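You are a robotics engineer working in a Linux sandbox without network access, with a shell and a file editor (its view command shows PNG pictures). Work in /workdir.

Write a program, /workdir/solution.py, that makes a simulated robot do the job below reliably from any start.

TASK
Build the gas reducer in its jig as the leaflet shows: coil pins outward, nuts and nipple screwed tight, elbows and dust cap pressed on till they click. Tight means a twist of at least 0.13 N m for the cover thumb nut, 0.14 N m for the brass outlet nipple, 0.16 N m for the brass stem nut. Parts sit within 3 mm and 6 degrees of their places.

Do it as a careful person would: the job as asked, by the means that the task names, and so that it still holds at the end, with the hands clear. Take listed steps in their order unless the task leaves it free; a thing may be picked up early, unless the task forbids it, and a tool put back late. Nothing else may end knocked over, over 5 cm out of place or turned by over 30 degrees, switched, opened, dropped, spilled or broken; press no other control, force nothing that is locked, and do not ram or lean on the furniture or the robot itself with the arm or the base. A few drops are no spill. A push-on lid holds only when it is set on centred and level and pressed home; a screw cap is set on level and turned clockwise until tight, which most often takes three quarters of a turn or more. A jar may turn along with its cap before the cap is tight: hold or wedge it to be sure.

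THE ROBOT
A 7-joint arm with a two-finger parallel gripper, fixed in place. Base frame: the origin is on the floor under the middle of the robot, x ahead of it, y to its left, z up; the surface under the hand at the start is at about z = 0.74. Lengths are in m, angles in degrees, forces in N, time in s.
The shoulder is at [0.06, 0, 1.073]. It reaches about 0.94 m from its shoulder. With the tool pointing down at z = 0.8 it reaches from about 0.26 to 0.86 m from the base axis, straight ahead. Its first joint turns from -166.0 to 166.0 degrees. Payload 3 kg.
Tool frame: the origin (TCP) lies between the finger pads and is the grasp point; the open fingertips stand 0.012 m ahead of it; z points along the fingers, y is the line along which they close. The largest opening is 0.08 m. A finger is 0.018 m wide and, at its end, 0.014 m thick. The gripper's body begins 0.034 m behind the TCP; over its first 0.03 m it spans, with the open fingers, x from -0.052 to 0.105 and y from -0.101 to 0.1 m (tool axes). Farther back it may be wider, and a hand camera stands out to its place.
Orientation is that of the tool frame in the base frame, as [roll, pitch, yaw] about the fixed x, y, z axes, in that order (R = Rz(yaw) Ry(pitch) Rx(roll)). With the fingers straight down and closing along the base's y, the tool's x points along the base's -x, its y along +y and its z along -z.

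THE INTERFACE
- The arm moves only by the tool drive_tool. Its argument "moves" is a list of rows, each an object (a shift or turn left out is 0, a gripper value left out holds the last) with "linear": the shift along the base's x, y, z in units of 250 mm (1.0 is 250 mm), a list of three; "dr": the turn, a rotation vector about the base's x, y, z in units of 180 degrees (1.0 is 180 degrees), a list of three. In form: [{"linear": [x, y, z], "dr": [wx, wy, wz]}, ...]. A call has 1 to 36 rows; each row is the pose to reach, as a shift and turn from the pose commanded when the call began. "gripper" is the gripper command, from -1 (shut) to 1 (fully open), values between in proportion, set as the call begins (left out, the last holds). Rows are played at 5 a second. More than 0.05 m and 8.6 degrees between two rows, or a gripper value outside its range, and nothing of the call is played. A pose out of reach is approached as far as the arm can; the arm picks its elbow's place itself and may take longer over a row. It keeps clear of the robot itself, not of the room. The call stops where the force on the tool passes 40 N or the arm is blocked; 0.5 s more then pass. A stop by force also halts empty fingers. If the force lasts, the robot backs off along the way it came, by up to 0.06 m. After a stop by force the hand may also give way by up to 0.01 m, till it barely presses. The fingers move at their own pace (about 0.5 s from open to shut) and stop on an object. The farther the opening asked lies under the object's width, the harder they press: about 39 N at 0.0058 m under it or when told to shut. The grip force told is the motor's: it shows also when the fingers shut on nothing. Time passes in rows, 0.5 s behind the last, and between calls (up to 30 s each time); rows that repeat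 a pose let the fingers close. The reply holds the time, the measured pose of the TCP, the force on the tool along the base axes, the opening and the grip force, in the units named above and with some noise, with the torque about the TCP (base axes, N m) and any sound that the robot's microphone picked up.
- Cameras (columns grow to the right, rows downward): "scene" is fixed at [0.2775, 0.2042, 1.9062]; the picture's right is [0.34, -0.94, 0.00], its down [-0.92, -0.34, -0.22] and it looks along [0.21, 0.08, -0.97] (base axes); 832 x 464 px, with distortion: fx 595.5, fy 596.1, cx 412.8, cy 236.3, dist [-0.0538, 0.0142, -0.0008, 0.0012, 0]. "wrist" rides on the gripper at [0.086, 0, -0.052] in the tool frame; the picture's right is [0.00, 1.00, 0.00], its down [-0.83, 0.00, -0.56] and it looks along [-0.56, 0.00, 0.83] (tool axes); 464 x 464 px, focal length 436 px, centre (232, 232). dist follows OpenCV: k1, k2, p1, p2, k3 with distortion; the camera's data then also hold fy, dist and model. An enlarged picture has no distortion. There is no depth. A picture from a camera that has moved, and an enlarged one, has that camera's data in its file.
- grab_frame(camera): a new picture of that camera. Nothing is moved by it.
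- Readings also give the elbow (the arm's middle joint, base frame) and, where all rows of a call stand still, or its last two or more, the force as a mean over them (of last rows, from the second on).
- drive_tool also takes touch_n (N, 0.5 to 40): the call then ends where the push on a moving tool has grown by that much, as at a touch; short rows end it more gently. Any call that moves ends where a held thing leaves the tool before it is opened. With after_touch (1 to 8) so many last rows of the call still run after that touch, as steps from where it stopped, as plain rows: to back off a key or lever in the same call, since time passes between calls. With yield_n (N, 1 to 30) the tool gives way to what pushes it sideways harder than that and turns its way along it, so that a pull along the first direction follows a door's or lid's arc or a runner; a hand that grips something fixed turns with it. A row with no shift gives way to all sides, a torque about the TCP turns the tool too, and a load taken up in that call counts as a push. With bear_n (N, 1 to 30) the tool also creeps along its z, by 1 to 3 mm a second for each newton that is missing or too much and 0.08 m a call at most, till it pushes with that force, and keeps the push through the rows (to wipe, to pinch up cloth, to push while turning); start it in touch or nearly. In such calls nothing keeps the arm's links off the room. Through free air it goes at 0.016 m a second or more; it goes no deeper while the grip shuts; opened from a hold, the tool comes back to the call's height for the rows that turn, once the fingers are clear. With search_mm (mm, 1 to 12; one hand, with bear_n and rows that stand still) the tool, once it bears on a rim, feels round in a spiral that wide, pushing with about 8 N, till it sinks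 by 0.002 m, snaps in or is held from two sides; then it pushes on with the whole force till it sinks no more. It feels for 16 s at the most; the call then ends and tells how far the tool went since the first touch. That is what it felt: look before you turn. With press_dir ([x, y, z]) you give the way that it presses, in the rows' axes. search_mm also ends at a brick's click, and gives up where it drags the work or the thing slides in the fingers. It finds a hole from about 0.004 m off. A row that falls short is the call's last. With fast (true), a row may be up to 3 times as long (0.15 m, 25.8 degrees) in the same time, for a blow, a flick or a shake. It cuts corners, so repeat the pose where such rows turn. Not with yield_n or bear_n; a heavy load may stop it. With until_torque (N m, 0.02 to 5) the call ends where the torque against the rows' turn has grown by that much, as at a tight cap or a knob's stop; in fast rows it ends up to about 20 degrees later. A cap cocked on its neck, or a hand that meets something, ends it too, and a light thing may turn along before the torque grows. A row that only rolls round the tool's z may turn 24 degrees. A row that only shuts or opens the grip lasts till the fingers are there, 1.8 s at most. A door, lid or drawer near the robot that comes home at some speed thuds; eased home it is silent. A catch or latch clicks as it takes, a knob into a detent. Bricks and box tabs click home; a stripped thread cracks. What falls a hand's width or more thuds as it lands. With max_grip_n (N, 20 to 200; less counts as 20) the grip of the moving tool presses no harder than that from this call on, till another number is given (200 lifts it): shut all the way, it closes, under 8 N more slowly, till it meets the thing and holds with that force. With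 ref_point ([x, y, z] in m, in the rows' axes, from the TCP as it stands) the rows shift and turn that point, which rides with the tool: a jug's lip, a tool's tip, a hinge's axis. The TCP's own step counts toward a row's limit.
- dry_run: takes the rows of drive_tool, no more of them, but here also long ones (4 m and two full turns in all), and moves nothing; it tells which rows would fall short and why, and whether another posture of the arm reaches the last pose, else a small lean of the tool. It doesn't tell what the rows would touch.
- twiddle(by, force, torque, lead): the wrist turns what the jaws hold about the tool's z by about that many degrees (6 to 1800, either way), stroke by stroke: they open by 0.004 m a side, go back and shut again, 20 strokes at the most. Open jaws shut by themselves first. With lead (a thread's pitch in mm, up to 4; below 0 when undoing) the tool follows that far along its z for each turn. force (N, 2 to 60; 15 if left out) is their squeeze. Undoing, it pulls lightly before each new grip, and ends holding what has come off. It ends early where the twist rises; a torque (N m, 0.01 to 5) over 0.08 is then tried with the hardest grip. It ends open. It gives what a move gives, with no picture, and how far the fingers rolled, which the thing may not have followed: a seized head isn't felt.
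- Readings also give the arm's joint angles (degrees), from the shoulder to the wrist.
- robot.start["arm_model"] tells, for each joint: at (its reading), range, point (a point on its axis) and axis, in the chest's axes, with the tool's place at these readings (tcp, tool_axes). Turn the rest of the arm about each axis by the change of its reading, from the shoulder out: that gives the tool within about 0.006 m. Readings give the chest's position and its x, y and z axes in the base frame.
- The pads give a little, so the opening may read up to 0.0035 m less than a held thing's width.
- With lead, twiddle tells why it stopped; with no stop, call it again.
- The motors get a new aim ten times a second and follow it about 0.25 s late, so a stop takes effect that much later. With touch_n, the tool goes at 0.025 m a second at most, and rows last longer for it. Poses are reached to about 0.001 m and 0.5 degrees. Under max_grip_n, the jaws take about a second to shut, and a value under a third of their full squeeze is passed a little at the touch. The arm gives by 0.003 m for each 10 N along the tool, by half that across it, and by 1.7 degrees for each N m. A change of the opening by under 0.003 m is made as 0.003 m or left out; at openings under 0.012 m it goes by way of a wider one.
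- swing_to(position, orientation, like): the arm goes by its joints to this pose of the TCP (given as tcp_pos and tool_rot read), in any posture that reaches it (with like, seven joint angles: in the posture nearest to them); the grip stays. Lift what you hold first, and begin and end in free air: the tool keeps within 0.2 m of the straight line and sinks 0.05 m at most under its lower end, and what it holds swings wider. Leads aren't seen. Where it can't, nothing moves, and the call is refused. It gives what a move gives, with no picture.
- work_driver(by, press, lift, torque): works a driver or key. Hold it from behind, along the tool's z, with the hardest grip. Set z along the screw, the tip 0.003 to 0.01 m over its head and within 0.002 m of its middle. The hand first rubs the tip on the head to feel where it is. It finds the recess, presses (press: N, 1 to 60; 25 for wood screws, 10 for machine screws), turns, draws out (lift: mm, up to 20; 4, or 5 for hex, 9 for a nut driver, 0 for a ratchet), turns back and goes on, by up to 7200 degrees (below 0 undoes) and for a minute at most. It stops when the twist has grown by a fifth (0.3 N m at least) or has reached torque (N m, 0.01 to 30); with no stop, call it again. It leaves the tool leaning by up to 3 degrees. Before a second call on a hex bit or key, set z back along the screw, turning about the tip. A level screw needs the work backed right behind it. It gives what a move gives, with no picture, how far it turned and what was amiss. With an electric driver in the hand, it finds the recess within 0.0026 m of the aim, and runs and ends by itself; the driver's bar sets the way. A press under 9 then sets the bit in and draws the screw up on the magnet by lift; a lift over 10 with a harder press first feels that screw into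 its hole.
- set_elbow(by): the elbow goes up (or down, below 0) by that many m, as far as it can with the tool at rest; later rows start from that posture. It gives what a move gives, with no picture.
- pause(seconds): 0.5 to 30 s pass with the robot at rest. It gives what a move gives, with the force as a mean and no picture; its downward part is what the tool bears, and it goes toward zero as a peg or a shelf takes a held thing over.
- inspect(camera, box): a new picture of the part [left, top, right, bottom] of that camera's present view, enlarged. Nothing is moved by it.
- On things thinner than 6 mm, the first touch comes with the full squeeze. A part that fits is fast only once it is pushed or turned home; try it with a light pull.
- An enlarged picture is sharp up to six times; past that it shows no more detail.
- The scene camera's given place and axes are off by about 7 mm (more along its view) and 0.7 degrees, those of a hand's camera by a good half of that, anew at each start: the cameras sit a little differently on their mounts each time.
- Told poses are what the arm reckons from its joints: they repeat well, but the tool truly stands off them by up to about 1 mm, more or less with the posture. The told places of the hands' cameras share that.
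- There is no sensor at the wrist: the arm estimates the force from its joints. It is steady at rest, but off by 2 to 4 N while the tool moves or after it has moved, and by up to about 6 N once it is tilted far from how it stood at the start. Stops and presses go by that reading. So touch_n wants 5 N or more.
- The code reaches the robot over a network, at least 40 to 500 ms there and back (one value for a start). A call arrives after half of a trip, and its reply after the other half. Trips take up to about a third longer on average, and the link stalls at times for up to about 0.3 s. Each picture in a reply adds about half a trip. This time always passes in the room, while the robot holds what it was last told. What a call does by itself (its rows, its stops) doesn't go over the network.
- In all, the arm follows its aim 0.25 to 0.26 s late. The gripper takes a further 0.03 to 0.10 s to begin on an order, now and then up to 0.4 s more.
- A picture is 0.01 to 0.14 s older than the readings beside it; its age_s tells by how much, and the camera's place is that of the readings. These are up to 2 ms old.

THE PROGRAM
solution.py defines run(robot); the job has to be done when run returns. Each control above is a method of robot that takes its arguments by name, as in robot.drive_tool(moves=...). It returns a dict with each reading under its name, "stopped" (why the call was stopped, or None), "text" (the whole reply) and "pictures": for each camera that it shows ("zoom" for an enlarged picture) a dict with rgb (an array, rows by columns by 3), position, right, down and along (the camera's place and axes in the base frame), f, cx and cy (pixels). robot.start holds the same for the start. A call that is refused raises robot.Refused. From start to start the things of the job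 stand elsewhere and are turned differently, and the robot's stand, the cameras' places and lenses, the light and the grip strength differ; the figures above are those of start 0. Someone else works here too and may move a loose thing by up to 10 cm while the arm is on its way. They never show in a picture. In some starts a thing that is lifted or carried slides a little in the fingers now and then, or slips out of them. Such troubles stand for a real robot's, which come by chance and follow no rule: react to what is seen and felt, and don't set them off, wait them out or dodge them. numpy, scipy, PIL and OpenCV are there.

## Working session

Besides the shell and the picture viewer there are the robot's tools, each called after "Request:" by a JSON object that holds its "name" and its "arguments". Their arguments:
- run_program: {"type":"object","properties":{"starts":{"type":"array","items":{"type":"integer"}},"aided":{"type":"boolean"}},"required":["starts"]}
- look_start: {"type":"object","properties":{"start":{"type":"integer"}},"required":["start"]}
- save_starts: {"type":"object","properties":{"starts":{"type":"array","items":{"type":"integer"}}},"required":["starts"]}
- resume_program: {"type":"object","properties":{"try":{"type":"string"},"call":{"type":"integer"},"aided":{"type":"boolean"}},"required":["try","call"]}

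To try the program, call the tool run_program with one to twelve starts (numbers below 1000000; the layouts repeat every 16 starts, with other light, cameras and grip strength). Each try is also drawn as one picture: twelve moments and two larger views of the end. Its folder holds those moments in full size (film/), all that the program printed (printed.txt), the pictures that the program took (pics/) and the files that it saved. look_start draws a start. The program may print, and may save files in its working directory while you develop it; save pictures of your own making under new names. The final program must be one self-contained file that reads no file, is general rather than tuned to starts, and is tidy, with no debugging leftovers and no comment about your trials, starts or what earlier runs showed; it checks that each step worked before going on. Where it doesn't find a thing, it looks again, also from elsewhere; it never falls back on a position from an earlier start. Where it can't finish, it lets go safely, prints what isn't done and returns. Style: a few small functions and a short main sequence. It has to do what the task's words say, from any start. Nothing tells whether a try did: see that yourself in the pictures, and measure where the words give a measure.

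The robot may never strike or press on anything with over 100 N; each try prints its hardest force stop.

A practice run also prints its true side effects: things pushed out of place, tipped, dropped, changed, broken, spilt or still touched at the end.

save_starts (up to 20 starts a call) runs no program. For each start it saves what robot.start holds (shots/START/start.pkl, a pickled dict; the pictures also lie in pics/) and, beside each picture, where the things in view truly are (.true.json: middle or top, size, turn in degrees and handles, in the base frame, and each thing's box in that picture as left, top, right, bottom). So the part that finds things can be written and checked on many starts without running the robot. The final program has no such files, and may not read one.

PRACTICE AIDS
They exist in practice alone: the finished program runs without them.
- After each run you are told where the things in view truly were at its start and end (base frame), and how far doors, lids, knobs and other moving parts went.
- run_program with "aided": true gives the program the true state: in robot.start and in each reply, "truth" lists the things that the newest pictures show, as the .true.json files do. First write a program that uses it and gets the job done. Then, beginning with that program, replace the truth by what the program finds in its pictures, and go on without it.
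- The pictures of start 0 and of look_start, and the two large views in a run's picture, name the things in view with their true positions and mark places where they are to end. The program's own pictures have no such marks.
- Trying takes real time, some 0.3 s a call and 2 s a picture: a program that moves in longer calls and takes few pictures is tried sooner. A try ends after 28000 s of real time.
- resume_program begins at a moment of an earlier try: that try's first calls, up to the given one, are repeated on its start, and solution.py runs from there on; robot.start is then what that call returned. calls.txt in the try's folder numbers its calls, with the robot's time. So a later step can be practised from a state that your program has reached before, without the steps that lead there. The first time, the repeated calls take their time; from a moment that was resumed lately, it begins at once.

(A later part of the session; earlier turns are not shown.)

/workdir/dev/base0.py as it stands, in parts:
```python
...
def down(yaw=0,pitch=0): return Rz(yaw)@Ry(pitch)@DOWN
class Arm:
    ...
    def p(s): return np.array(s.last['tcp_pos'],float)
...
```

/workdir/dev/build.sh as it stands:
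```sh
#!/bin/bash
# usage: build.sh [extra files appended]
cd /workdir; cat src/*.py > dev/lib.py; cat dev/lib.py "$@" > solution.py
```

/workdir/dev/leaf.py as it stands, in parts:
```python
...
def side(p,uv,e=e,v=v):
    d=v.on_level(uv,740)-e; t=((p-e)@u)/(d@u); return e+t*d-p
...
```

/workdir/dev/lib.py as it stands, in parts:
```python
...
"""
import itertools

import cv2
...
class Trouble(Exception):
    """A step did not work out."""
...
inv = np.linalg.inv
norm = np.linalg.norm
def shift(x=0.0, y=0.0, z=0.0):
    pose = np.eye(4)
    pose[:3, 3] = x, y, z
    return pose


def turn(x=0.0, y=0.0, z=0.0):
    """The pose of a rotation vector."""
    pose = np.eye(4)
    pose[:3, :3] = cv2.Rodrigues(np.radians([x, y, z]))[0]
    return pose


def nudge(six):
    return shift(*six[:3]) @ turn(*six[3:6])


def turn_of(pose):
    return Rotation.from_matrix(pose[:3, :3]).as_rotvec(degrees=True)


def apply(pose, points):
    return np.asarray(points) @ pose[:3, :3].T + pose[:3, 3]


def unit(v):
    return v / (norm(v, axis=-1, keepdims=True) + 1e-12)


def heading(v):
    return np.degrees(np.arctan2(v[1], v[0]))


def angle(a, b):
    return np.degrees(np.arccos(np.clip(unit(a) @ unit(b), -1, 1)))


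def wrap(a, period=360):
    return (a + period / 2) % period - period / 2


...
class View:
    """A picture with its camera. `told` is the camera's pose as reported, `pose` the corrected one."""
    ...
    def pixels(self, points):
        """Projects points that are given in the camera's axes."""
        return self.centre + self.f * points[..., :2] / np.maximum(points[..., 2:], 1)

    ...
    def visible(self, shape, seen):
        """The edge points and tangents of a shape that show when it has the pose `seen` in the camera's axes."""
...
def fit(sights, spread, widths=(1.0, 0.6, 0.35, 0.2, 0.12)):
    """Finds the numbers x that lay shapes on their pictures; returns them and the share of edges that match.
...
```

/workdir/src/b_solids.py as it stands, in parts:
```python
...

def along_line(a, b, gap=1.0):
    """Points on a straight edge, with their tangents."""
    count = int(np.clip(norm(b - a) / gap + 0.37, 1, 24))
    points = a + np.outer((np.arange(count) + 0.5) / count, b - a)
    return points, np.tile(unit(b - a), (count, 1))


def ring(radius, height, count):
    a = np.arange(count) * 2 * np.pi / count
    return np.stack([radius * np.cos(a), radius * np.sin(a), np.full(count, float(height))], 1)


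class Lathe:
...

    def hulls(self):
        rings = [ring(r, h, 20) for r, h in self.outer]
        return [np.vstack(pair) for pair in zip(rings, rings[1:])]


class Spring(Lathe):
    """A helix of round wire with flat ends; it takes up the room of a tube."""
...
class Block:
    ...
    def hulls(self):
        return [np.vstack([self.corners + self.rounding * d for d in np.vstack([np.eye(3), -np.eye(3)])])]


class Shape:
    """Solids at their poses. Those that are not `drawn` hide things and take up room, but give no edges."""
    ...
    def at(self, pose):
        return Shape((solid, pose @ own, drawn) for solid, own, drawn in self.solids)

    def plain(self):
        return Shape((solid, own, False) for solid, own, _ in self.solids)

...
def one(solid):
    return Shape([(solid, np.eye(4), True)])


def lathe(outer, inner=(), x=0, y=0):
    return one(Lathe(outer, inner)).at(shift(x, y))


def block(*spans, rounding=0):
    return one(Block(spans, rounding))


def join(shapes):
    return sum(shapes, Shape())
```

View /workdir/pics/all0.png

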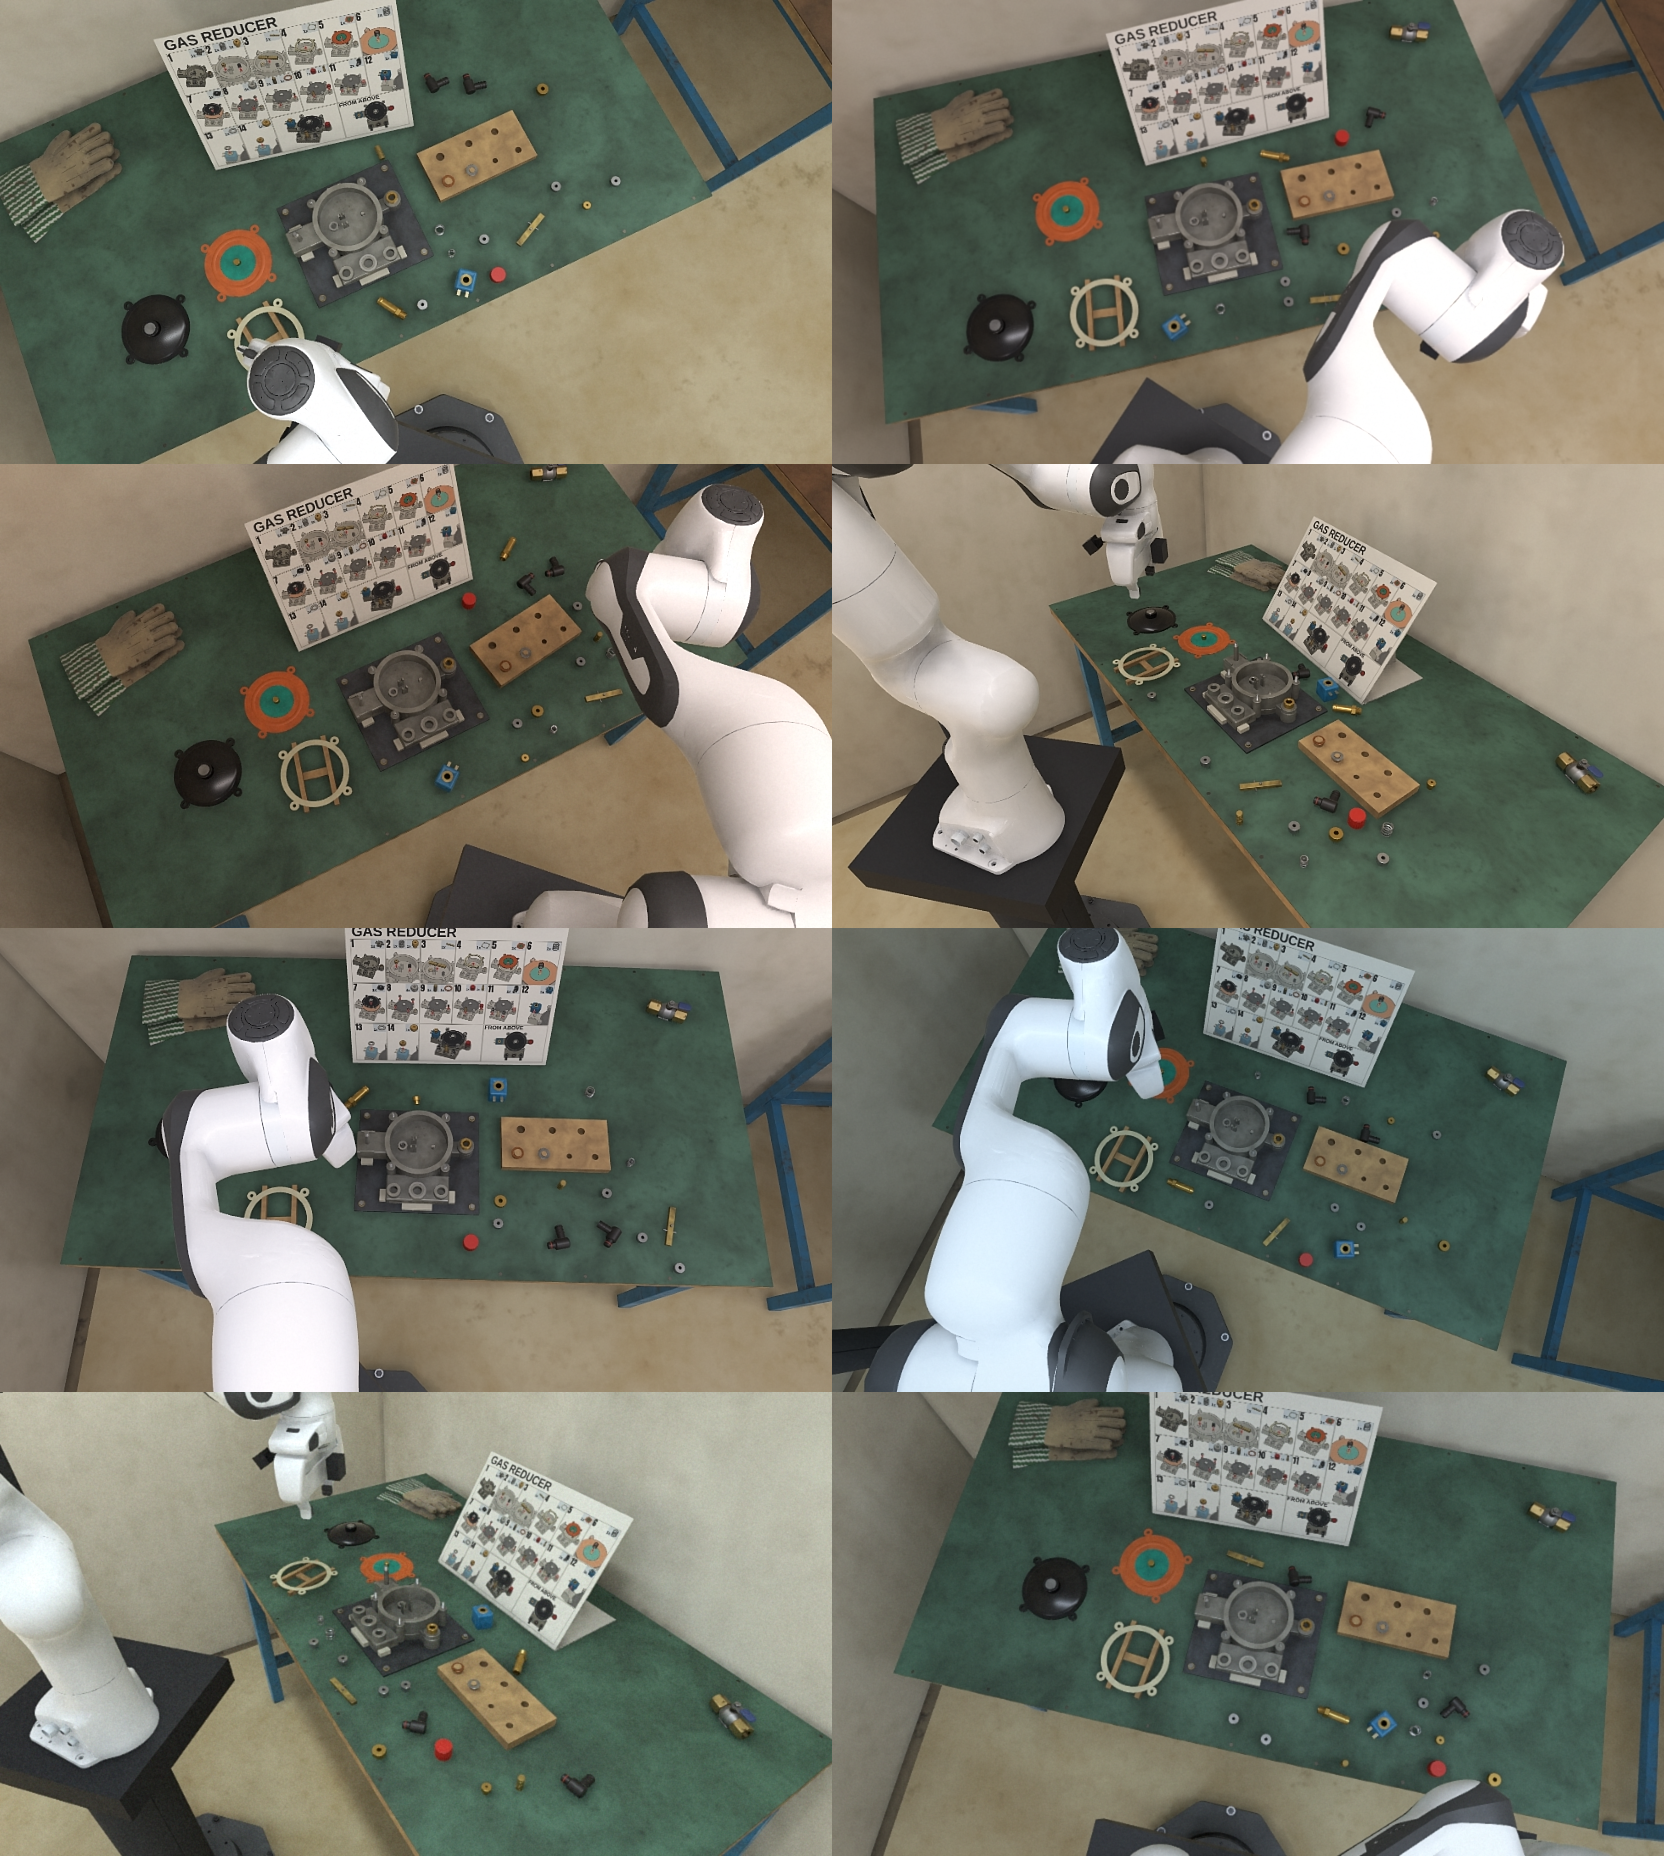

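```bash
cd /workdir; python3 - <<'E'
import re
s=open('src/b_solids.py').read()
s=s.replace('''    def hulls(self):
        rings = [ring(r, h, 20) for r, h in self.outer]
        return [np.vstack(pair) for pair in zip(rings, rings[1:])]
''','''    @functools.cache
    def skin(self, step):
        back = self.inner[::-1] if len(self.inner) else self.outer[[-1, 0]] * (0, 1)
        profile = np.vstack([self.outer, back, self.outer[:1]])
        return np.vstack([ring(r, h, int(6.3 * r / step) + 1)
                          for a, b in zip(profile, profile[1:]) for r, h in steps_between(a, b, step)])
''')
s=s.replace('''    def hulls(self):
        return [np.vstack([self.corners + self.rounding * d for d in np.vstack([np.eye(3), -np.eye(3)])])]
''','''    @functools.cache
    def skin(self, step):
        spans = [steps_between(a, b, step) for a, b in zip(self.low, self.high)]
        faces = [np.meshgrid(*(span[[0, -1]] if i == k else span for i, span in enumerate(spans))) for k in range(3)]
        return np.vstack([np.reshape(face, (3, -1)).T for face in faces])
''')
s=s.replace('''    def hulls(self):
        return [apply(own, hull) for solid, own, _ in self.solids for hull in solid.hulls()]
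''','''    def skin(self, step):
        """Points all over the surface, that far apart."""
        return np.vstack([apply(own, solid.skin(step)) for solid, own, _ in self.solids])
''')
s=s.replace('''def along_line(''','''def steps_between(a, b, step):
    return np.linspace(a, b, int(norm(np.subtract(b, a)) / step) + 2)


def along_line(''')
open('src/b_solids.py','w').write(s)
s=open('src/a_geometry.py').read()
s=s.replace('import itertools\n','import functools\nimport itertools\nfrom dataclasses import dataclass, field\n')
s+='''

def upside(yaw, pitch=0.0, roll=0.0):
    """A tool that points down; the camera looks the way of `yaw`, and a positive pitch raises it."""
    return turn(z=yaw) @ turn(y=pitch) @ turn(x=roll) @ turn(y=180)


def leaning(tool):
    """The yaw, pitch and roll of a tool pose, as `upside` takes them."""
    return Rotation.from_matrix((tool @ turn(y=180))[:3, :3]).as_euler('ZYX', degrees=True)
'''
s=s.replace('upside','downward')
open('src/a_geometry.py','w').write(s)
E
cat > src/c_parts.py <<'E'


# ---------------------------------------------------------------- the parts, the jig and the hand

def barrel(radius, low, high, chamfer=0.0, foot=0.0):
    """The profile of a cylinder with chamfers at its top and its foot; a bore's chamfer is negative."""
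    profile = [(radius - foot, low), (radius, low + foot), (radius, high - abs(chamfer)), (radius - chamfer, high)]
    return list(dict.fromkeys(profile))


def lugs(thickness):
    return join(lathe(barrel(9, 0, thickness), barrel(3.4, 0, thickness), x, y) for x, y in STUDS)


def pinches(height, width, headings=range(0, 360, 15), x=0.0):
    """Ways to pinch a part: the pose of the point between the pads, whose y is the closing line, and the width."""
    return [(shift(x, 0, height) @ turn(z=a), width) for a in headings]


@dataclass(eq=False)
class Part:
    """A kind of part. Its frame stands on the middle of its foot, as it sits in the finished reducer."""
    name: str
    shape: Shape
    colour: str
    pinches: list
    period: int = 15
    lying: list = field(default_factory=list)
    hole: tuple = ()

    def __post_init__(self):
        self.points = self.shape.skin(1.5)
        low, high = self.points.min(0), self.points.max(0)
        self.middle, self.height = (low + high) / 2, high[2]
        self.radius = norm(self.points - self.middle, axis=1).max()


STUDS = [(-53.03, 53.03), (53.03, -53.03), (53.03, 53.03), (-53.03, -53.03)]
ON_SIDE = [turn(y=90)]
BARB = [point for h in (20.8, 26.8, 32.8) for point in [(7.4, h), (8.2, h), (8.2, h + 1.4), (7.4, h + 1.4)]]

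NARROW_SPRING = Part('narrow spring', one(Spring(5.95, 17.8, 5, 0.8, 0.57)), 'steel', pinches(13, 13.5), lying=ON_SIDE)
WIDE_SPRING = Part('wide spring', one(Spring(8.55, 20, 4, 0.85, 0.55)), 'steel', pinches(14, 18.8), lying=ON_SIDE)
SEAT = Part('valve seat', lathe(barrel(5, 0, 8.2, 0, 0.8) + barrel(8, 8.2, 17.3, 0.8, 0.8), barrel(2.35, 17.2, 17.3)),
            'brass', pinches(13.5, 16), lying=[turn(y=69), turn(y=90)], hole=(27, -28))
LEVER = Part('lever', block((-39.8, 39.8), (-5.6, 5.6), (0, 8)) + lathe(barrel(2.55, 8, 12, 0.5))
             + lathe(barrel(1.35, -13.2, 13.2)).at(shift(-10, 0, 4) @ turn(x=90)),
             'brass', pinches(4.5, 11.2, (0, 180), x=12), 360)
GASKET = Part('gasket', lathe(barrel(68, 0, 1.5), barrel(57.5, 0, 1.5)) + lugs(1.5), 'cream',
              [(turn(z=a) @ shift(0, 62.75, 0.75) @ turn(z=flip), 10.5) for a in (0, 90, 180, 270) for flip in (0, 180)], 90)
DIAPHRAGM = Part('diaphragm', lathe(barrel(68, 0, 1.7) + barrel(35.8, 1.7, 2.9) + barrel(6.5, 2.9, 15, 1)) + lugs(1.7),
                 'orange', pinches(10, 13, range(45, 360, 90)), 90)
COVER = Part('cover', lathe(barrel(68, 0, 3.3) + [(60, 3.3)]) + lathe([(60, 3.3), (42, 12), (16, 15.6)]).plain()
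             + lathe(barrel(16, 15.6, 27.6, 1.2) + barrel(11.1, 27.6, 28)) + lugs(3.3),
             'black', pinches(22.5, 32, range(45, 360, 90)), 90)
THUMB_NUT = Part('thumb nut', lathe(barrel(7.2, 0, 5) + barrel(10, 5, 16, 0.6, 0.6), barrel(3.3, 0, 16)),
                 'steel', pinches(11, 20), lying=ON_SIDE)
STRAINER = Part('strainer', lathe(barrel(6, 0, 30, 1.1, 1.1)), 'brass', pinches(25, 12), lying=ON_SIDE, hole=(80, -28))
COPPER_WASHER = Part('copper washer', lathe(barrel(12.5, 0, 1.8, 0.4, 0.4), barrel(8.54, 0, 1.8)), 'copper', pinches(0.9, 25))
STEEL_WASHER = Part('steel washer', lathe(barrel(12, 0, 1.8, 0.4, 0.4), barrel(6.33, 0, 1.8)), 'steel', pinches(0.9, 24))
CAP = Part('dust cap', lathe(barrel(14.5, 0, 21, 0.7) + barrel(14.5, 21, 23.5, 0.7, 0.7)), 'red', pinches(16, 29), lying=ON_SIDE)
NIPPLE = Part('nipple', lathe(barrel(7.85, 0, 11.4, 0, 0.8) + barrel(10.2, 11.4, 19.9) + barrel(7.95, 19.9, 54)
                              + [(8.7, 57), (8.7, 59.5), (7.8, 61.5)], barrel(5.7, 0, 61.5)),
              'brass', pinches(42, 15.9), lying=[turn(y=92)], hole=(-70, 28))
ELBOW = Part('elbow', lathe(barrel(7, 0, 4.5, 0, 0.8) + barrel(7, 6.4, 12) + barrel(11, 12, 42, 2, 2))
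             + lathe([(7.4, 8)] + BARB + barrel(7.4, 35, 36, 1), barrel(5.4, 15, 36)).at(shift(z=30) @ turn(y=90)),
             'black', pinches(36, 22, (0, 180)) + pinches(30, 47, (90, 270), x=12.5), 360,
             [turn(y=4) @ turn(x=90), turn(y=4) @ turn(x=-90)], (55, 28))
COIL = Part('coil', block((-20, 20), (-18, 18), (0, 38.9), rounding=3.8) + lathe(barrel(11.5, 38.9, 39), barrel(6.1, 38.9, 39))
            + join(block((-31, -20), span, (28, 28.8)) for span in ((-11, -5), (5, 11))),
            'blue', pinches(30, 36, (0, 180)), 360)
STEM_NUT = Part('stem nut', lathe(barrel(8.2, 0, 5) + barrel(12, 5, 16, 0.6, 0.6), barrel(4.3, 0, 16)),
                'brass', pinches(11, 24), lying=ON_SIDE)

JIG = join([
    block((-124.7, 124.7), (-131, 89.7), (0, 5.35)),
    lathe(barrel(68, 6, 56, 0.6), barrel(57.9, 24, 56)), lathe(barrel(58, 6, 24)).plain(),
    lathe(barrel(4.4, 24, 34, 1.2), x=30), lathe(barrel(10, 24, 33, 0.6), barrel(5.2, 24, 33, -0.8), x=-32),
    lathe(barrel(17, 6, 42.1, 0.6) + barrel(10.93, 42.1, 54, 0.55), barrel(6.3, 42, 54, -1), x=94),
    lathe(barrel(16.6, 31, 47.5, 0.3), barrel(8.3, 31, 46, -0.8) + barrel(13, 46, 47.5), y=-98),
    lathe(barrel(5.8, 46, 83.2, 1.9) + barrel(4, 83.2, 94.8, 1), x=-102),
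    *(lathe(barrel(13.95, 31, 46, 0.57), barrel(7.3, 31, 46, -1), x, -98) for x in (-46, 46)),
    *(lathe(barrel(8.85, 10, 56, 0.5) + barrel(3, 56, 70.4, 1), (), x, y) for x, y in STUDS),
    *(lathe(barrel(6.4, 6, 6.75), (), x, y) for x in (-110, 110) for y in (-117, 75)),
    *(block(x, y, z) for y in ((-11.8, -6.8), (6.8, 11.8)) for x, z in
      [((-15.9, -4.1), (24, 43.9)), ((-15.9, -13.3), (43.9, 52.85)), ((-6.7, -4.1), (43.9, 52.85))]),
    (block((-61, 61), (-113, -63), (6, 31)) + block((-124, -60), (-22, 22), (6, 46)) + block((60, 80), (-12, 12), (6, 31))
     + join(lathe(barrel(4.8, 6, 11), (), x, y) for x in (-110, 110) for y in (-117, 75))
     + block((-75, 75), (-112, -88), (6, 17)) + block((-30, 30), (-127, -116), (6, 17))
     + block((-116, -91), (-35, 35), (6, 17))).plain()])

COPPER_PEG, STEEL_PEG = shift(-80, -28, 29), shift(-27, -28, 29)
RACK = join([block((-110, 110), (-55, 55), (0, 20)),
             lathe(barrel(10, 20, 29) + barrel(8, 29, 33.3, 0.7), (), -80, -28),
             lathe(barrel(8, 20, 29) + barrel(5.8, 29, 33.3, 0.7), (), -27, -28),
             *(lathe(barrel(r, 19.9, 20), (), x, y) for r, x, y in
               [(5.35, 27, -28), (6.35, 80, -28), (8.35, -70, 28), (7.35, -5, 28), (7.35, 55, 28)])])
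LEAFLET = block((-213, 213), (0, 310), (-1, 0)).at(turn(x=60))

PALM = join([block((-18, 18), (-101, 101), (-70, -34)), block((-27, 27), (-101, 101), (-110, -70)),
             block((-52, 80), (-14, 14), (-85, -62)), block((-52, -18), (-14, 14), (-62, -46)),
             block((-11, 11), (-15, 15), (-12, 12)).at(shift(92, 0, -66) @ turn(y=-34)), lathe(barrel(50, -270, -110))])
FINGER = block((-9, 9), (0, 14), (-10, 12.7)) + block((-11, 11), (0, 24), (-35, -10))


def fingers(gap):
    return FINGER.at(shift(y=gap / 2)) + FINGER.at(turn(z=180) @ shift(y=gap / 2))


@functools.cache
def hand_points(gap):
    return np.vstack([PALM.skin(6), fingers(gap).skin(3)])
E
cat > src/e_arm.py <<'E'


# ---------------------------------------------------------------- the arm

SHOULDER = np.array([60.0, 0.0, 1073.0])
TWIST = -45
STEP = 8.4


def azimuth(pose):
    return heading(pose[:3, 3] - SHOULDER)


def strain(tool):
    """How awkward a tool pose is for the arm with its elbow up: under 1 is easy, 10 or more out of the question."""
    tip, point = tool[:3, 3], tool[:3, 2]
    out = unit((tip - SHOULDER) * (1, 1, 0))
    for _ in range(4):
        wrist = tip - 207 * point - 88 * out - SHOULDER
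        reach, ahead = norm(wrist), unit(wrist * (1, 1, 0))
        bend = np.arccos(np.clip((reach ** 2 + 392.8 ** 2 - 326.6 ** 2) / (2 * 392.8 * reach), -1, 1))
        slope = np.arcsin(wrist[2] / reach) - bend - np.radians(12.1)
        forearm = ahead * np.cos(slope) + (0, 0, np.sin(slope))
        out = unit(forearm - (forearm @ point) * point)
    roll = angle(np.cross(out, point), np.cross((0, 0, 1), ahead))
    spin = np.degrees(np.arctan2(out @ tool[:3, 1], -out @ tool[:3, 0]))
    shares = [(reach - 660) / 45, (380 - reach) / 60, (35 - angle(forearm, point)) / 20,
              (angle(forearm, point) - 100) / 50, (roll - 20) / 85, (abs(wrap(spin - TWIST)) - 60) / 85]
    return 10 * sum(max(share, 0) ** 4 for share in shares)


class Arm:
    """The robot in this program's units. `pose` is the tool's measured pose and `aim` the commanded one."""

    def __init__(self, robot):
        self.robot, self.correction = robot, np.eye(4)
        self.read(robot.start)
        self.mount = inv(self.pose) @ View(robot.start['pictures']['wrist']).told

    def read(self, reply):
        self.pose = shift(*1000 * np.array(reply['tcp_pos']))
        self.pose[:3, :3] = Rotation.from_euler('xyz', reply['tool_rot'], degrees=True).as_matrix()
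        self.aim, self.gap, self.joints = self.pose, 1000 * reply['finger_gap'], reply['joint angles']
        return reply

    def rows(self, poses):
        return [{'linear': ((pose - self.aim)[:3, 3] / 250).tolist(), 'dr': (turn_of(pose @ inv(self.aim)) / 180).tolist()}
                for pose in poses]

    def drive(self, poses, gap=None, **options):
        """Plays poses as rows, in as many calls as it takes; returns the last reply."""
        if gap is not None:
            options['gripper'] = float(np.clip(gap / 40 - 1, -1, 1))
        for start in range(0, len(poses), 20):
            some = poses[start:start + 20]
            reply = self.read(self.robot.drive_tool(moves=self.rows(some), **options))
            if reply['stopped']:
                break
            off = self.pose @ inv(some[-1])
            if norm((self.pose - some[-1])[:3, 3]) < 3 and 'bear_n' not in options:
                self.aim = shift(*0.25 * (self.pose - some[-1])[:3, 3]) @ some[-1]
                self.aim[:3, :3] = turn(*0.25 * turn_of(off))[:3, :3] @ some[-1][:3, :3]
        return reply

    def path(self, stops, stride=45):
        """Poses a row apart from the aim through these stops; the wrist turns the way that its joint allows."""
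        poses, last = [], self.aim
        twist = self.joints[6] + wrap(azimuth(last) - leaning(last)[0] - self.joints[6])
        for stop in stops:
            a, b = np.append(last[:3, 3], leaning(last)), np.append(stop[:3, 3], leaning(stop))
            swing, spin = wrap(azimuth(stop) - azimuth(last)), wrap(b[3] - a[3])
            if abs(spin) > 10 and abs(twist + swing - spin - TWIST) > 180:
                spin += 360 * np.sign(twist + swing - spin - TWIST)
            b[3], twist, last = a[3] + spin, twist + swing - spin, stop
            count = int(max(norm((b - a)[:3]) / stride, np.abs(b - a)[3:].sum() / STEP)) + 1
            poses += [shift(*p[:3]) @ downward(*p[3:]) for p in np.linspace(a, b, count + 1)[1:]]
        return poses

    def go(self, *stops, stride=45, rest=2, **options):
        poses = self.path(stops, stride)
        reply = self.drive(poses + poses[-1:] * rest, **options)
        if reply['stopped']:
            raise Trouble(f'the arm was stopped: {reply["stopped"]}')

    def feel(self, goal, force=8, stride=5):
        """Goes to the goal or till something is touched; returns how far it stayed short."""
        self.drive(self.path([goal], stride), touch_n=force)
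        return norm((self.pose - goal)[:3, 3])

    def grip(self, gap, **options):
        self.drive([self.aim] * 2, gap, **options)

    def reaches(self, stops):
        poses = self.path(stops)
        poses = poses[::-1][::len(poses) // 30 + 1][::-1]
        return 'every row is in reach' in self.robot.dry_run(moves=self.rows(poses))['text']

    def relax(self):
        """Brings the elbow back up when it has drifted to the side."""
        if max(abs(self.joints[2]), abs(self.joints[4])) > 30:
            self.read(self.robot.set_elbow(by=0.2))

    def camera(self):
        return self.pose @ self.mount @ self.correction

    def view(self, centre=None, radius=0.0):
        """A picture from the wrist camera, enlarged around a point if one is given."""
        if centre is None:
            return View(self.robot.grab_frame(camera='wrist')['pictures']['wrist'], self.correction)
        x, y, depth = apply(inv(self.camera()), centre)
        half = np.clip(436 * radius / depth, 40, 232)
        u, v = np.clip(232 + 436 * np.array([x, y]) / depth, half, 464 - half)
        reply = self.robot.inspect(camera='wrist', box=[float(n) for n in (u - half, v - half, u + half, v + half)])
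        return View(reply['pictures']['zoom'], self.correction)
E
cat > /tmp/t.py <<'E'
import sys; sys.path.insert(0,'/workdir/dev')
from lib import *
np.set_printoptions(precision=1,suppress=True)
for r in (350,450,550,650,750,800,850,900):
    print(r,[round(strain(shift(r,0,760)@downward(y,p)),1) for y,p in [(0,0),(-90,0),(180,0),(90,0),(0,-20),(0,-35),(0,50),(90,50),(-90,50),(180,50),(45,50),(135,50),(90,-40),(180,-40),(0,-40)]])
print(downward(0,50), leaning(downward(30,20,5)), len(hand_points(30)))
E
bash dev/build.sh; python3 /tmp/t.py
```

```text
350 [np.float64(14.4), np.float64(20.5), np.float64(20.5), np.float64(14.4), np.float64(163.1), np.float64(288.9), 0, np.float64(9.8), np.float64(9.8), np.float64(642.7), np.float64(0.0), np.float64(172.8), np.float64(30.2), np.float64(6.1), np.float64(389.6)]
450 [np.float64(59.2), np.float64(65.3), np.float64(65.3), np.float64(59.2), np.float64(202.6), np.float64(132.9), 0, np.float64(0.8), np.float64(0.8), np.float64(144.9), np.float64(0.0), np.float64(20.5), np.float64(2.8), np.float64(6.1), np.float64(133.8)]
550 [np.float64(8.9), np.float64(14.9), np.float64(14.9), np.float64(8.9), np.float64(32.9), np.float64(144.5), 0, np.float64(0.6), np.float64(0.6), np.float64(125.5), np.float64(0.0), np.float64(15.4), np.float64(1.3), np.float64(6.1), np.float64(133.9)]
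650 [np.float64(0.3), np.float64(6.4), np.float64(6.4), np.float64(0.3), np.float64(2.8), np.float64(200.9), np.float64(7.0), np.float64(0.4), np.float64(0.4), np.float64(126.0), np.float64(0.0), np.float64(11.3), np.float64(0.5), np.float64(6.1), np.float64(155.1)]
750 [0, np.float64(6.1), np.float64(6.1), 0, np.float64(37.0), np.float64(18.4), np.float64(936.0), np.float64(0.3), np.float64(0.4), np.float64(139.5), np.float64(182.1), np.float64(6.7), np.float64(0.2), np.float64(269.6), np.float64(63.9)]
800 [np.float64(0.0), np.float64(6.1), np.float64(6.1), np.float64(0.0), np.float64(11.7), np.float64(7.3), np.float64(3144.5), np.float64(3.7), np.float64(4.2), np.float64(173.3), np.float64(981.1), np.float64(4.6), np.float64(0.9), np.float64(1293.1), np.float64(16.1)]
850 [np.float64(15.2), np.float64(21.3), np.float64(21.3), np.float64(15.2), np.float64(1.6), np.float64(154.0), np.float64(7967.3), np.float64(93.3), np.float64(94.5), np.float64(57.4), np.float64(3206.8), np.float64(2.8), np.float64(54.3), np.float64(4004.3), np.float64(61.8)]
900 [np.float64(238.4), np.float64(244.5), np.float64(244.5), np.float64(238.4), np.float64(7.9), np.float64(31.4), np.float64(16942.1), np.float64(626.4), np.float64(627.7), np.float64(146.6), np.float64(8003.6), np.float64(7.5), np.float64(460.0), np.float64(9672.7), np.float64(84.1)]
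[[-0.6  0.  -0.8  0. ]
 [ 0.   1.   0.   0. ]
 [ 0.8  0.  -0.6  0. ]
 [ 0.   0.   0.   1. ]] [30. 20.  5.] 7607
```

```bash
cd /workdir; python3 - <<'E'
s=open('src/e_arm.py').read()
a=s.index('def strain'); b=s.index('class Arm')
s=s[:a]+'''def strain(tool):
    """How awkward a tool pose is for the arm with its elbow up: under 1 is easy, 10 or more out of the question."""
    tip, point = tool[:3, 3], tool[:3, 2]
    ahead = out = unit((tip - SHOULDER) * (1, 1, 0))
    for _ in range(4):
        wrist = tip - 207 * point - 88 * out - SHOULDER
        reach, ahead = norm(wrist), unit(wrist * (1, 1, 0))
        bend = np.arccos(np.clip((reach ** 2 + 392.8 ** 2 - 326.6 ** 2) / (2 * 392.8 * reach), -1, 1))
        slope = np.arcsin(wrist[2] / reach) - bend - np.radians(12.1)
        forearm = ahead * np.cos(slope) + (0, 0, np.sin(slope))
        level = unit(np.cross(point, (ahead[1], -ahead[0], 0))) * -1
        out = unit(forearm - (forearm @ point) * point)
        out *= np.sign(out @ level + 0.2)
    roll, flex = angle(out, level), angle(forearm, point) * np.sign(out @ forearm)
    spin = np.degrees(np.arctan2(-out @ tool[:3, 1], -out @ tool[:3, 0]))
    shares = [(reach - 660) / 45, (300 - reach) / 90, (10 - flex) / 35, (flex - 100) / 50, (roll - 20) / 85,
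              (35 - flex) * roll / 1200, (abs(wrap(spin - TWIST)) - 60) / 85]
    return 10 * sum(max(share, 0) ** 4 for share in shares)


'''+s[b:]
s=s.replace("level = unit(np.cross(point, (ahead[1], -ahead[0], 0))) * -1","level = unit(np.cross(point, (-ahead[1], ahead[0], 0)))")
open('src/e_arm.py','w').write(s)
E
cat > /tmp/t.py <<'E'
import sys; sys.path.insert(0,'/workdir/dev')
from lib import *
C=[(0,0),(-90,0),(180,0),(90,0),(0,-20),(0,-35),(0,50),(90,50),(-90,50),(180,50),(45,50),(135,50),(90,-40),(180,-40),(0,-40),(45,-40),(135,-40)]
print(C)
for r in (350,450,550,650,750,800,850,900):
    print(r,[float(round(strain(shift(r,0,760)@downward(y,p)),1)) for y,p in C])
E
bash dev/build.sh; python3 /tmp/t.py
```

```text
[(0, 0), (-90, 0), (180, 0), (90, 0), (0, -20), (0, -35), (0, 50), (90, 50), (-90, 50), (180, 50), (45, 50), (135, 50), (90, -40), (180, -40), (0, -40), (45, -40), (135, -40)]
350 [4.5, 4.5, 10.6, 10.6, 78.1, 375.9, 0.0, 0.3, 0.3, 1016.7, 0.0, 1808.7, 9.7, 6.1, 553.7, 801.5, 8.9]
450 [0.0, 0.0, 6.1, 6.1, 15.9, 129.9, 0.0, 0.2, 0.2, 462.8, 0.0, 1809.2, 15.0, 6.1, 211.8, 1289.8, 11.8]
550 [0.0, 0.0, 6.1, 6.1, 3.4, 46.7, 0.0, 0.1, 0.1, 213.5, 0.0, 2905.1, 22.6, 6.1, 83.4, 2770.3, 15.0]
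650 [0.0, 0.0, 6.1, 6.1, 0.3, 14.6, 7.0, 0.0, 0.0, 95.7, 0.0, 6178.5, 33.0, 6.1, 30.0, 2836.0, 19.1]
750 [0.0, 0.0, 6.1, 6.1, 0.0, 2.9, 936.0, 0.2, 0.0, 38.5, 182.2, 7.9, 32.6, 269.6, 7.9, 26.3, 67.6]
800 [0.0, 0.0, 6.1, 6.1, 0.0, 0.8, 3144.5, 4.0, 3.6, 22.9, 981.1, 5.1, 26.3, 1293.1, 3.1, 17.2, 415.3]
850 [15.2, 15.2, 21.3, 21.3, 0.0, 0.1, 7967.3, 94.4, 93.2, 13.1, 3206.8, 3.6, 70.8, 4004.3, 0.8, 10.4, 1679.9]
900 [238.4, 238.4, 244.5, 244.5, 7.9, 0.2, 16942.1, 627.6, 626.3, 7.9, 8003.7, 10.1, 475.9, 9672.7, 0.1, 12.4, 4817.4]
```

```bash
cd /workdir; sed -i 's/np.arctan2(-out @ tool\[:3, 1\]/np.arctan2(out @ tool[:3, 1]/' src/e_arm.py; bash dev/build.sh; python3 /tmp/t.py
```

```text
[(0, 0), (-90, 0), (180, 0), (90, 0), (0, -20), (0, -35), (0, 50), (90, 50), (-90, 50), (180, 50), (45, 50), (135, 50), (90, -40), (180, -40), (0, -40), (45, -40), (135, -40)]
350 [4.5, 10.6, 10.6, 4.5, 78.1, 375.9, 0.0, 0.3, 0.3, 1016.7, 0.0, 1773.2, 4.8, 6.1, 553.7, 801.4, 4.0]
450 [0.0, 6.1, 6.1, 0.0, 15.9, 129.9, 0.0, 0.2, 0.2, 462.8, 0.0, 1794.8, 2.3, 6.1, 211.8, 1289.8, 2.7]
550 [0.0, 6.1, 6.1, 0.0, 3.4, 46.7, 0.0, 0.1, 0.1, 213.5, 0.0, 2903.9, 1.0, 6.1, 83.4, 2770.3, 1.9]
650 [0.0, 6.1, 6.1, 0.0, 0.3, 14.6, 7.0, 0.0, 0.0, 95.7, 0.0, 6192.3, 0.3, 6.1, 30.0, 2836.1, 1.2]
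750 [0.0, 6.1, 6.1, 0.0, 0.0, 2.9, 936.0, 0.0, 0.2, 38.5, 182.1, 7.8, 0.1, 269.6, 7.9, 3.1, 39.3]
800 [0.0, 6.1, 6.1, 0.0, 0.0, 0.8, 3144.5, 3.6, 4.0, 22.9, 981.1, 4.6, 0.9, 1293.1, 3.1, 1.5, 386.4]
850 [15.2, 21.3, 21.3, 15.2, 0.0, 0.1, 7967.3, 93.2, 94.4, 13.1, 3206.8, 2.5, 54.3, 4004.3, 0.8, 0.5, 1650.4]
900 [238.4, 244.5, 244.5, 238.4, 7.9, 0.2, 16942.1, 626.3, 627.6, 7.9, 8003.6, 7.1, 460.0, 9672.7, 0.1, 7.3, 4787.4]
```

```bash
cd /workdir; sed -i 's|(10 - flex) / 35|-flex / 30|' src/e_arm.py
cat > src/f_bench.py <<'E'


# ---------------------------------------------------------------- what is where, and how the hand gets there

@dataclass(eq=False)
class Thing:
    """One part at its pose."""
    part: Part
    pose: np.ndarray
    fitted: bool = False

    def shape(self):
        return self.part.shape.at(self.pose)

    def middle(self):
        return apply(self.pose, self.part.middle)


class Relief:
    """The height of whatever stands on each square millimetre of the bench."""

    def __init__(self, heights):
        self.heights = heights

    @staticmethod
    def cells(points):
        return tuple(np.clip(np.round(points[:, :2]).astype(int) + 1200, 0, 2399).T)

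    def plus(self, points):
        heights = self.heights.copy()
        for offset in ring(1.2, 0, 6):
            np.maximum.at(heights, self.cells(points + offset), points[:, 2].astype(np.float32))
        return Relief(heights)

    def clearance(self, pose, points):
        points = apply(pose, points)
        return float((points[:, 2] - self.heights[self.cells(points)]).min())


@dataclass
class Carry:
    """A way to move a thing: the tool's pose for taking it, the thing's width there, and the pose to give it."""
    tool: np.ndarray
    width: float
    target: np.ndarray


def raised(pose, by):
    return shift(z=by) @ pose


def opening(width):
    return int(min(width + 7, 80))


def grasps(thing):
    """Tool poses that have one of the thing's pinching points in the middle of the pads."""
    for pinch, width in thing.part.pinches:
        frame = thing.pose @ pinch
        if abs(frame[2, 1]) < 0.15:
            level = downward(heading(frame[:3, 1]) - 90, 0, np.degrees(np.arcsin(frame[2, 1])))
            for pitch in (0, 12, -12, 24, -24, 36, -36, 50, 56):
                yield shift(*frame[:3, 3]) @ level @ turn(y=pitch) @ shift(z=-3), width


def carries(thing, targets, relief, lean):
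    """All ways to bring the thing to one of the targets with the tool leaning at most so much there, best first."""
    ways = []
    for tool, width in grasps(thing):
        points, pinch = hand_points(opening(width)), apply(tool, (0, 0, 3))
        tool = raised(tool, max(0, 1 - relief.clearance(tool, points)))
        effort = strain(tool) + abs(leaning(tool)[1]) / 20
        if effort > 12 or apply(inv(tool), pinch)[2] > 11.5:
            continue
        for target in targets:
            moved = target @ inv(thing.pose)
            if angle((moved @ tool)[:3, 2], (0, 0, -1)) > lean or (there := strain(moved @ tool)) > 10:
                continue
            higher = inv(moved) @ raised(moved @ tool, max(0, 1 - relief.clearance(moved @ tool, points)))
            x, _, z = apply(inv(higher), pinch)
            if abs(x) < 8 and z < 11.5 and min(relief.clearance(p, points) for p in (higher, moved @ higher)) > 0.5:
                spin = abs(wrap(leaning(moved @ tool)[0] - leaning(tool)[0]))
                ways.append((effort + there + np.hypot(x, z - 3) / 4 + spin / 200, Carry(higher, width, target)))
    return [way for _, way in sorted(ways, key=lambda pair: pair[0])]


def route(arm, goal, relief, load=np.empty((0, 3))):
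    """Stops that lead to the goal: straight up, across with the tool upright, and straight down."""
    def upright(pose):
        out = (pose[:3, 3] - SHOULDER) * (1, 1, 0)
        return shift(*pose[:3, 3] - unit(out) * max(0, norm(out) - 750)) @ downward(leaning(pose)[0])

    stops = [arm.aim, upright(arm.aim), upright(goal), goal]
    points = np.vstack([hand_points(80)[::3], load])
    top = max(pose[2, 3] - relief.clearance(pose, points) + 25 for pose in arm.path(stops, 15))
    ends = [max(top, pose[2, 3]) for pose in (arm.aim, arm.aim, goal, goal)]
    return [raised(stop, z - stop[2, 3]) for stop, z in zip(stops, ends)] + [goal]
E
cat > src/g_work.py <<'E'


# ---------------------------------------------------------------- handling parts

def measure(view, shape, pose, frame, spread, others=Shape()):
    """Fits a shape near its pose; `spread` holds for shifts along and turns about the axes of the frame."""
    scene, camera = shape + others.plain().at(inv(pose)), inv(view.pose)
    first = min(max(spread[:3]), 3)
    x, match = fit([(view, scene, lambda x: camera @ frame @ nudge(x) @ inv(frame) @ pose)], spread,
                   [w for w in (2.5, 1.6, 1.0, 0.6, 0.35, 0.2, 0.12) if w <= first])
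    return frame @ nudge(x) @ inv(frame) @ pose, match


class Bench:
    def __init__(self, arm, jig, rack, ground):
        self.arm, self.jig, self.rack, self.ground, self.things = arm, jig, rack, ground, []

    def shapes(self, without=None):
        return JIG.at(self.jig) + RACK.at(self.rack) + join(t.shape() for t in self.things if t is not without)

    def relief(self, without=None):
        return self.ground.plus(self.shapes(without).skin(1.2))

    def hiding(self, without):
        return self.shapes(without) + fingers(self.arm.gap).at(self.arm.pose)

    def travel(self, goal, relief, load=np.empty((0, 3)), gap=None):
        self.arm.go(*route(self.arm, goal, relief, load), gap=gap)

    def examine(self, thing, spread):
        view = self.arm.view(thing.middle(), thing.part.radius + 6)
        thing.pose, match = measure(view, thing.part.shape, thing.pose, shift(*thing.middle()), spread, self.hiding(thing))
        return match

    def hover(self, tool, thing, relief):
        pose = tool @ shift(z=-30 - thing.part.radius)
        return raised(pose, max(0, 8 - relief.clearance(pose, hand_points(80))))

    def take(self, thing, carry, relief):
        arm, grasp = self.arm, inv(thing.pose) @ carry.tool
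        self.travel(self.hover(carry.tool, thing, relief), relief, gap=80)
        self.examine(thing, (2, 2, 0.05, 0.01, 0.01, 3))
        tool = thing.pose @ grasp
        arm.go(raised(tool, 25), gap=opening(carry.width), rest=0)
        if arm.feel(tool) > 2:
            raise Trouble(f'the fingers met something on the way to the {thing.part.name}')
        held = inv(arm.pose) @ thing.pose
        arm.grip(0)
        if not -5 < arm.gap - carry.width < 2:
            raise Trouble(f'the fingers missed the {thing.part.name}')
        return held

    def bring(self, thing, held, target, relief):
        arm, part = self.arm, thing.part
        above = 6 - relief.clearance(target, part.points)
        self.travel(raised(target @ inv(held), above), relief, apply(held, part.points))
        middle = apply(held, part.middle)
        view = arm.view(apply(arm.pose, middle), part.radius + 6)
        pose, match = measure(view, part.shape, arm.pose @ held, arm.pose, (1, 1, 0.5, 1, 2, 1), fingers(arm.gap).at(arm.pose))
        return inv(arm.pose) @ pose, above
E
cat > dev/hooks.py <<'E'


# ======== dev hooks
import pickle, time
np.set_printoptions(precision=2, suppress=True, linewidth=200)
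_n=[0]
def _overlay(view,shape,pose,im,col):
    seen=inv(view.pose)@pose
    p,t=view.visible(shape,seen)
    if len(p):
      for u in view.pixels(apply(seen,p)): cv2.circle(im,tuple(np.round(u*8).astype(int)),8,col,-1,cv2.LINE_AA,3)
_measure=measure
def measure(view,shape,pose,frame,spread,others=Shape()):
    out,m=_measure(view,shape,pose,frame,spread,others)
    _n[0]+=1; D=inv(frame)@out@inv(pose)@frame
    print(f'  m{_n[0]} d',D[:3,3],turn_of(D),'match',round(m,2))
    im=np.clip(view.rgb[...,::-1]*1.3,0,255).astype(np.uint8); _overlay(view,shape+others.plain().at(inv(out)),out,im,(0,255,255))
    cv2.imwrite(f'm{_n[0]:03d}.jpg',im)
    return out,m
class Spy:
    def __init__(s,r): s.r=r; s.start=r.start; s.Refused=r.Refused
    def __getattr__(s,name):
        def call(**k):
            r=getattr(s.r,name)(**k)
            if name not in('inspect','grab_frame','dry_run'):
                extra=[l for l in r['text'].split('\n') if l.split(':')[0] not in('time','tcp_pos','tool_rot','contact_force','wrist_torque','finger_gap','gripper_force','joint angles','elbow',"joints allow a turn about the tool's z of",'chest position','chest axes','mean force')]
                extra=list(dict.fromkeys(extra)); o={a:(round(b,2) if isinstance(b,float) else b) for a,b in k.items() if a!='moves'}
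                if extra or o or VERBOSE: print('   ',name[:5],o,'t',r['time'],np.array(r['tcp_pos'])*1000,'F',r['contact_force'],'gap',round(r['finger_gap']*1000,1),r['gripper_force'],'j',np.round(r['joint angles']).astype(int),' | '.join(e[:230].replace('the force on the tool changed by as much as was asked; the commanded pose now lies on the row\'s line, as far along as the tool got','TOUCH') for e in extra))
            return r
        return call
VERBOSE=False
E
cat > dev/t1.py <<'E'

def setup(robot):
    arm=Arm(Spy(robot)); arm.correction=nudge([1.59,-0.91,-4.85,0.16,-0.03,0.01])
    jig=shift(495.0,423.1,740)@turn(z=-45)
    rack=shift(636.8,266.8,740)@turn(z=-44)@shift(80,28)
    ground=Relief(np.full((2400,2400),740,np.float32)).plus(LEAFLET.at(jig@shift(-4,181,10)@turn(z=-11.6)).skin(1.5))
    b=Bench(arm,jig,rack,ground)
    up=lambda x,y,yaw=0,z=0: shift(x,y,740+z)@turn(z=yaw)
    lie=lambda x,y,z,yaw,t=90: shift(x,y,740+z)@turn(z=yaw)@turn(y=t)
    b.things=[Thing(*a) for a in [(SEAT,up(690,-11)),(NARROW_SPRING,up(505,212,70)),(WIDE_SPRING,up(541,250,120)),(LEVER,up(605.8,79.7,160.4)),(GASKET,up(220.7,483.9,-35,12)),(DIAPHRAGM,up(341,605.6,-47.8)),(COVER,up(162.3,707.3,-62.2)),
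      (STRAINER,lie(642.5,410.6,6,45)),(COIL,up(460,168.6,7)),(CAP,up(494.7,112.9)),(STEM_NUT,up(901,149)),(THUMB_NUT,up(389.2,231.5)),(THUMB_NUT,up(760,-52)),(THUMB_NUT,up(707,59)),(THUMB_NUT,up(553,161)),
      (NIPPLE,lie(355.6,255.5,10,77,92)),(COPPER_WASHER,rack@COPPER_PEG),(STEEL_WASHER,rack@STEEL_PEG)]]
    return arm,b
def put(b,part,at,drop=0,deeper=1.5,release=True):
    arm=b.arm; print('==',part.name)
    thing=next(t for t in b.things if t.part is part and not t.fitted)
    relief=b.relief(thing); goal=b.jig@at
    t0=time.time()
    ways=carries(thing,[raised(goal@turn(z=a),drop) for a in range(0,360,part.period)],relief,3); c=ways[0]
    print(' ways',len(ways),round(time.time()-t0,1),'lean',leaning(c.tool),'held',(inv(c.tool)@thing.pose)[:3,3],'yaw there',leaning(c.target@inv(thing.pose)@c.tool)[0])
    held=b.take(thing,c,relief)
    held,above=b.bring(thing,held,c.target,relief)
    tool=c.target@inv(held)
    arm.go(raised(tool,above-4.5)); print(' off',(arm.pose@held-c.target)[:3,3],turn_of(arm.pose@inv(tool)))
    short=arm.feel(raised(tool,-deeper),stride=3); print(' placed',(inv(b.jig)@arm.pose@held)[:3,3])
    thing.pose,thing.fitted=arm.pose@held,True
    if release: leave(b,thing,c,c.target@shift(z=-drop))
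    return thing,c
def leave(b,thing,c,goal):
    arm=b.arm
    arm.grip(opening(c.width)); thing.pose=goal
    arm.go(raised(arm.aim,30+thing.part.radius),rest=0); arm.go(arm.aim,gap=80)
    b.examine(thing,(1.5,1.5,1.5,3,3,3)); print(' final',(inv(b.jig)@thing.pose)[:3,3])
    arm.relax()
E
cat > dev/t1a.py <<'E'
def run(robot):
    arm,b=setup(robot)
    put(b,NARROW_SPRING,shift(30,0,24))
    put(b,SEAT,shift(-32,0,24.8))
    put(b,LEVER,shift(0,0,42))
    put(b,GASKET,shift(0,0,56),3.5,0)
    put(b,DIAPHRAGM,shift(0,0,57.5))
    put(b,WIDE_SPRING,shift(0,0,60.4))
    put(b,COVER,shift(0,0,59.2))
    t,c=put(b,THUMB_NUT,shift(*STUDS[0],62.5),release=False)
    arm.read(arm.robot.twiddle(by=1800,force=15,torque=.2,lead=1))
    leave(b,t,c,c.target)
E
bash dev/build.sh dev/hooks.py dev/t1.py dev/t1a.py; python3 -c "
import sys; sys.path.insert(0,'.'); import solution as S, pickle, time
class R: start=pickle.load(open('shots/0/start.pkl','rb')); Refused=Exception
arm,b=S.setup(R)
for part,at,drop in [(S.NARROW_SPRING,S.shift(30,0,24),0),(S.LEVER,S.shift(0,0,42),0),(S.GASKET,S.shift(0,0,56),3.5),(S.COVER,S.shift(0,0,59.2),0)]:
    t=next(t for t in b.things if t.part is part); t0=time.time(); rel=b.relief(t); t1=time.time()
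    w=S.carries(t,[S.raised(b.jig@at@S.turn(z=a),drop) for a in range(0,360,part.period)],rel,3); t2=time.time()
    r=S.route(arm,w[0].tool,rel); print(len(w),t1-t0,t2-t1,time.time()-t2,[p[:3,3] for p in r])
"
```

```text
285 0.11481666564941406 0.33931517601013184 0.00325775146484375 [array([ 217.5,  326.2, 1022. ]), array([ 217.5,  326.2, 1022. ]), array([505. , 212. , 816.7]), array([505. , 212. , 816.7]), array([505., 212., 756.])]
2 0.08066678047180176 0.010744571685791016 0.003559112548828125 [array([ 217.5,  326.2, 1022. ]), array([ 217.5,  326.2, 1022. ]), array([594.5 ,  83.73, 801.2 ]), array([594.5 ,  83.73, 801.2 ]), array([594.5 ,  83.73, 753.7 ])]
18 0.06708121299743652 0.045897483825683594 0.002507448196411133 [array([ 217.5,  326.2, 1022. ]), array([ 217.5,  326.2, 1022. ]), array([256.69, 535.3 , 779.4 ]), array([256.69, 535.3 , 779.4 ]), array([256.69, 535.3 , 755.75])]
12 0.05700826644897461 0.026409149169921875 0.0033991336822509766 [array([ 217.5,  326.2, 1022. ]), array([ 217.5,  326.2, 1022. ]), array([162.3, 707.3, 791.2]), array([162.3, 707.3, 791.2]), array([162.3, 707.3, 765.5])]
```

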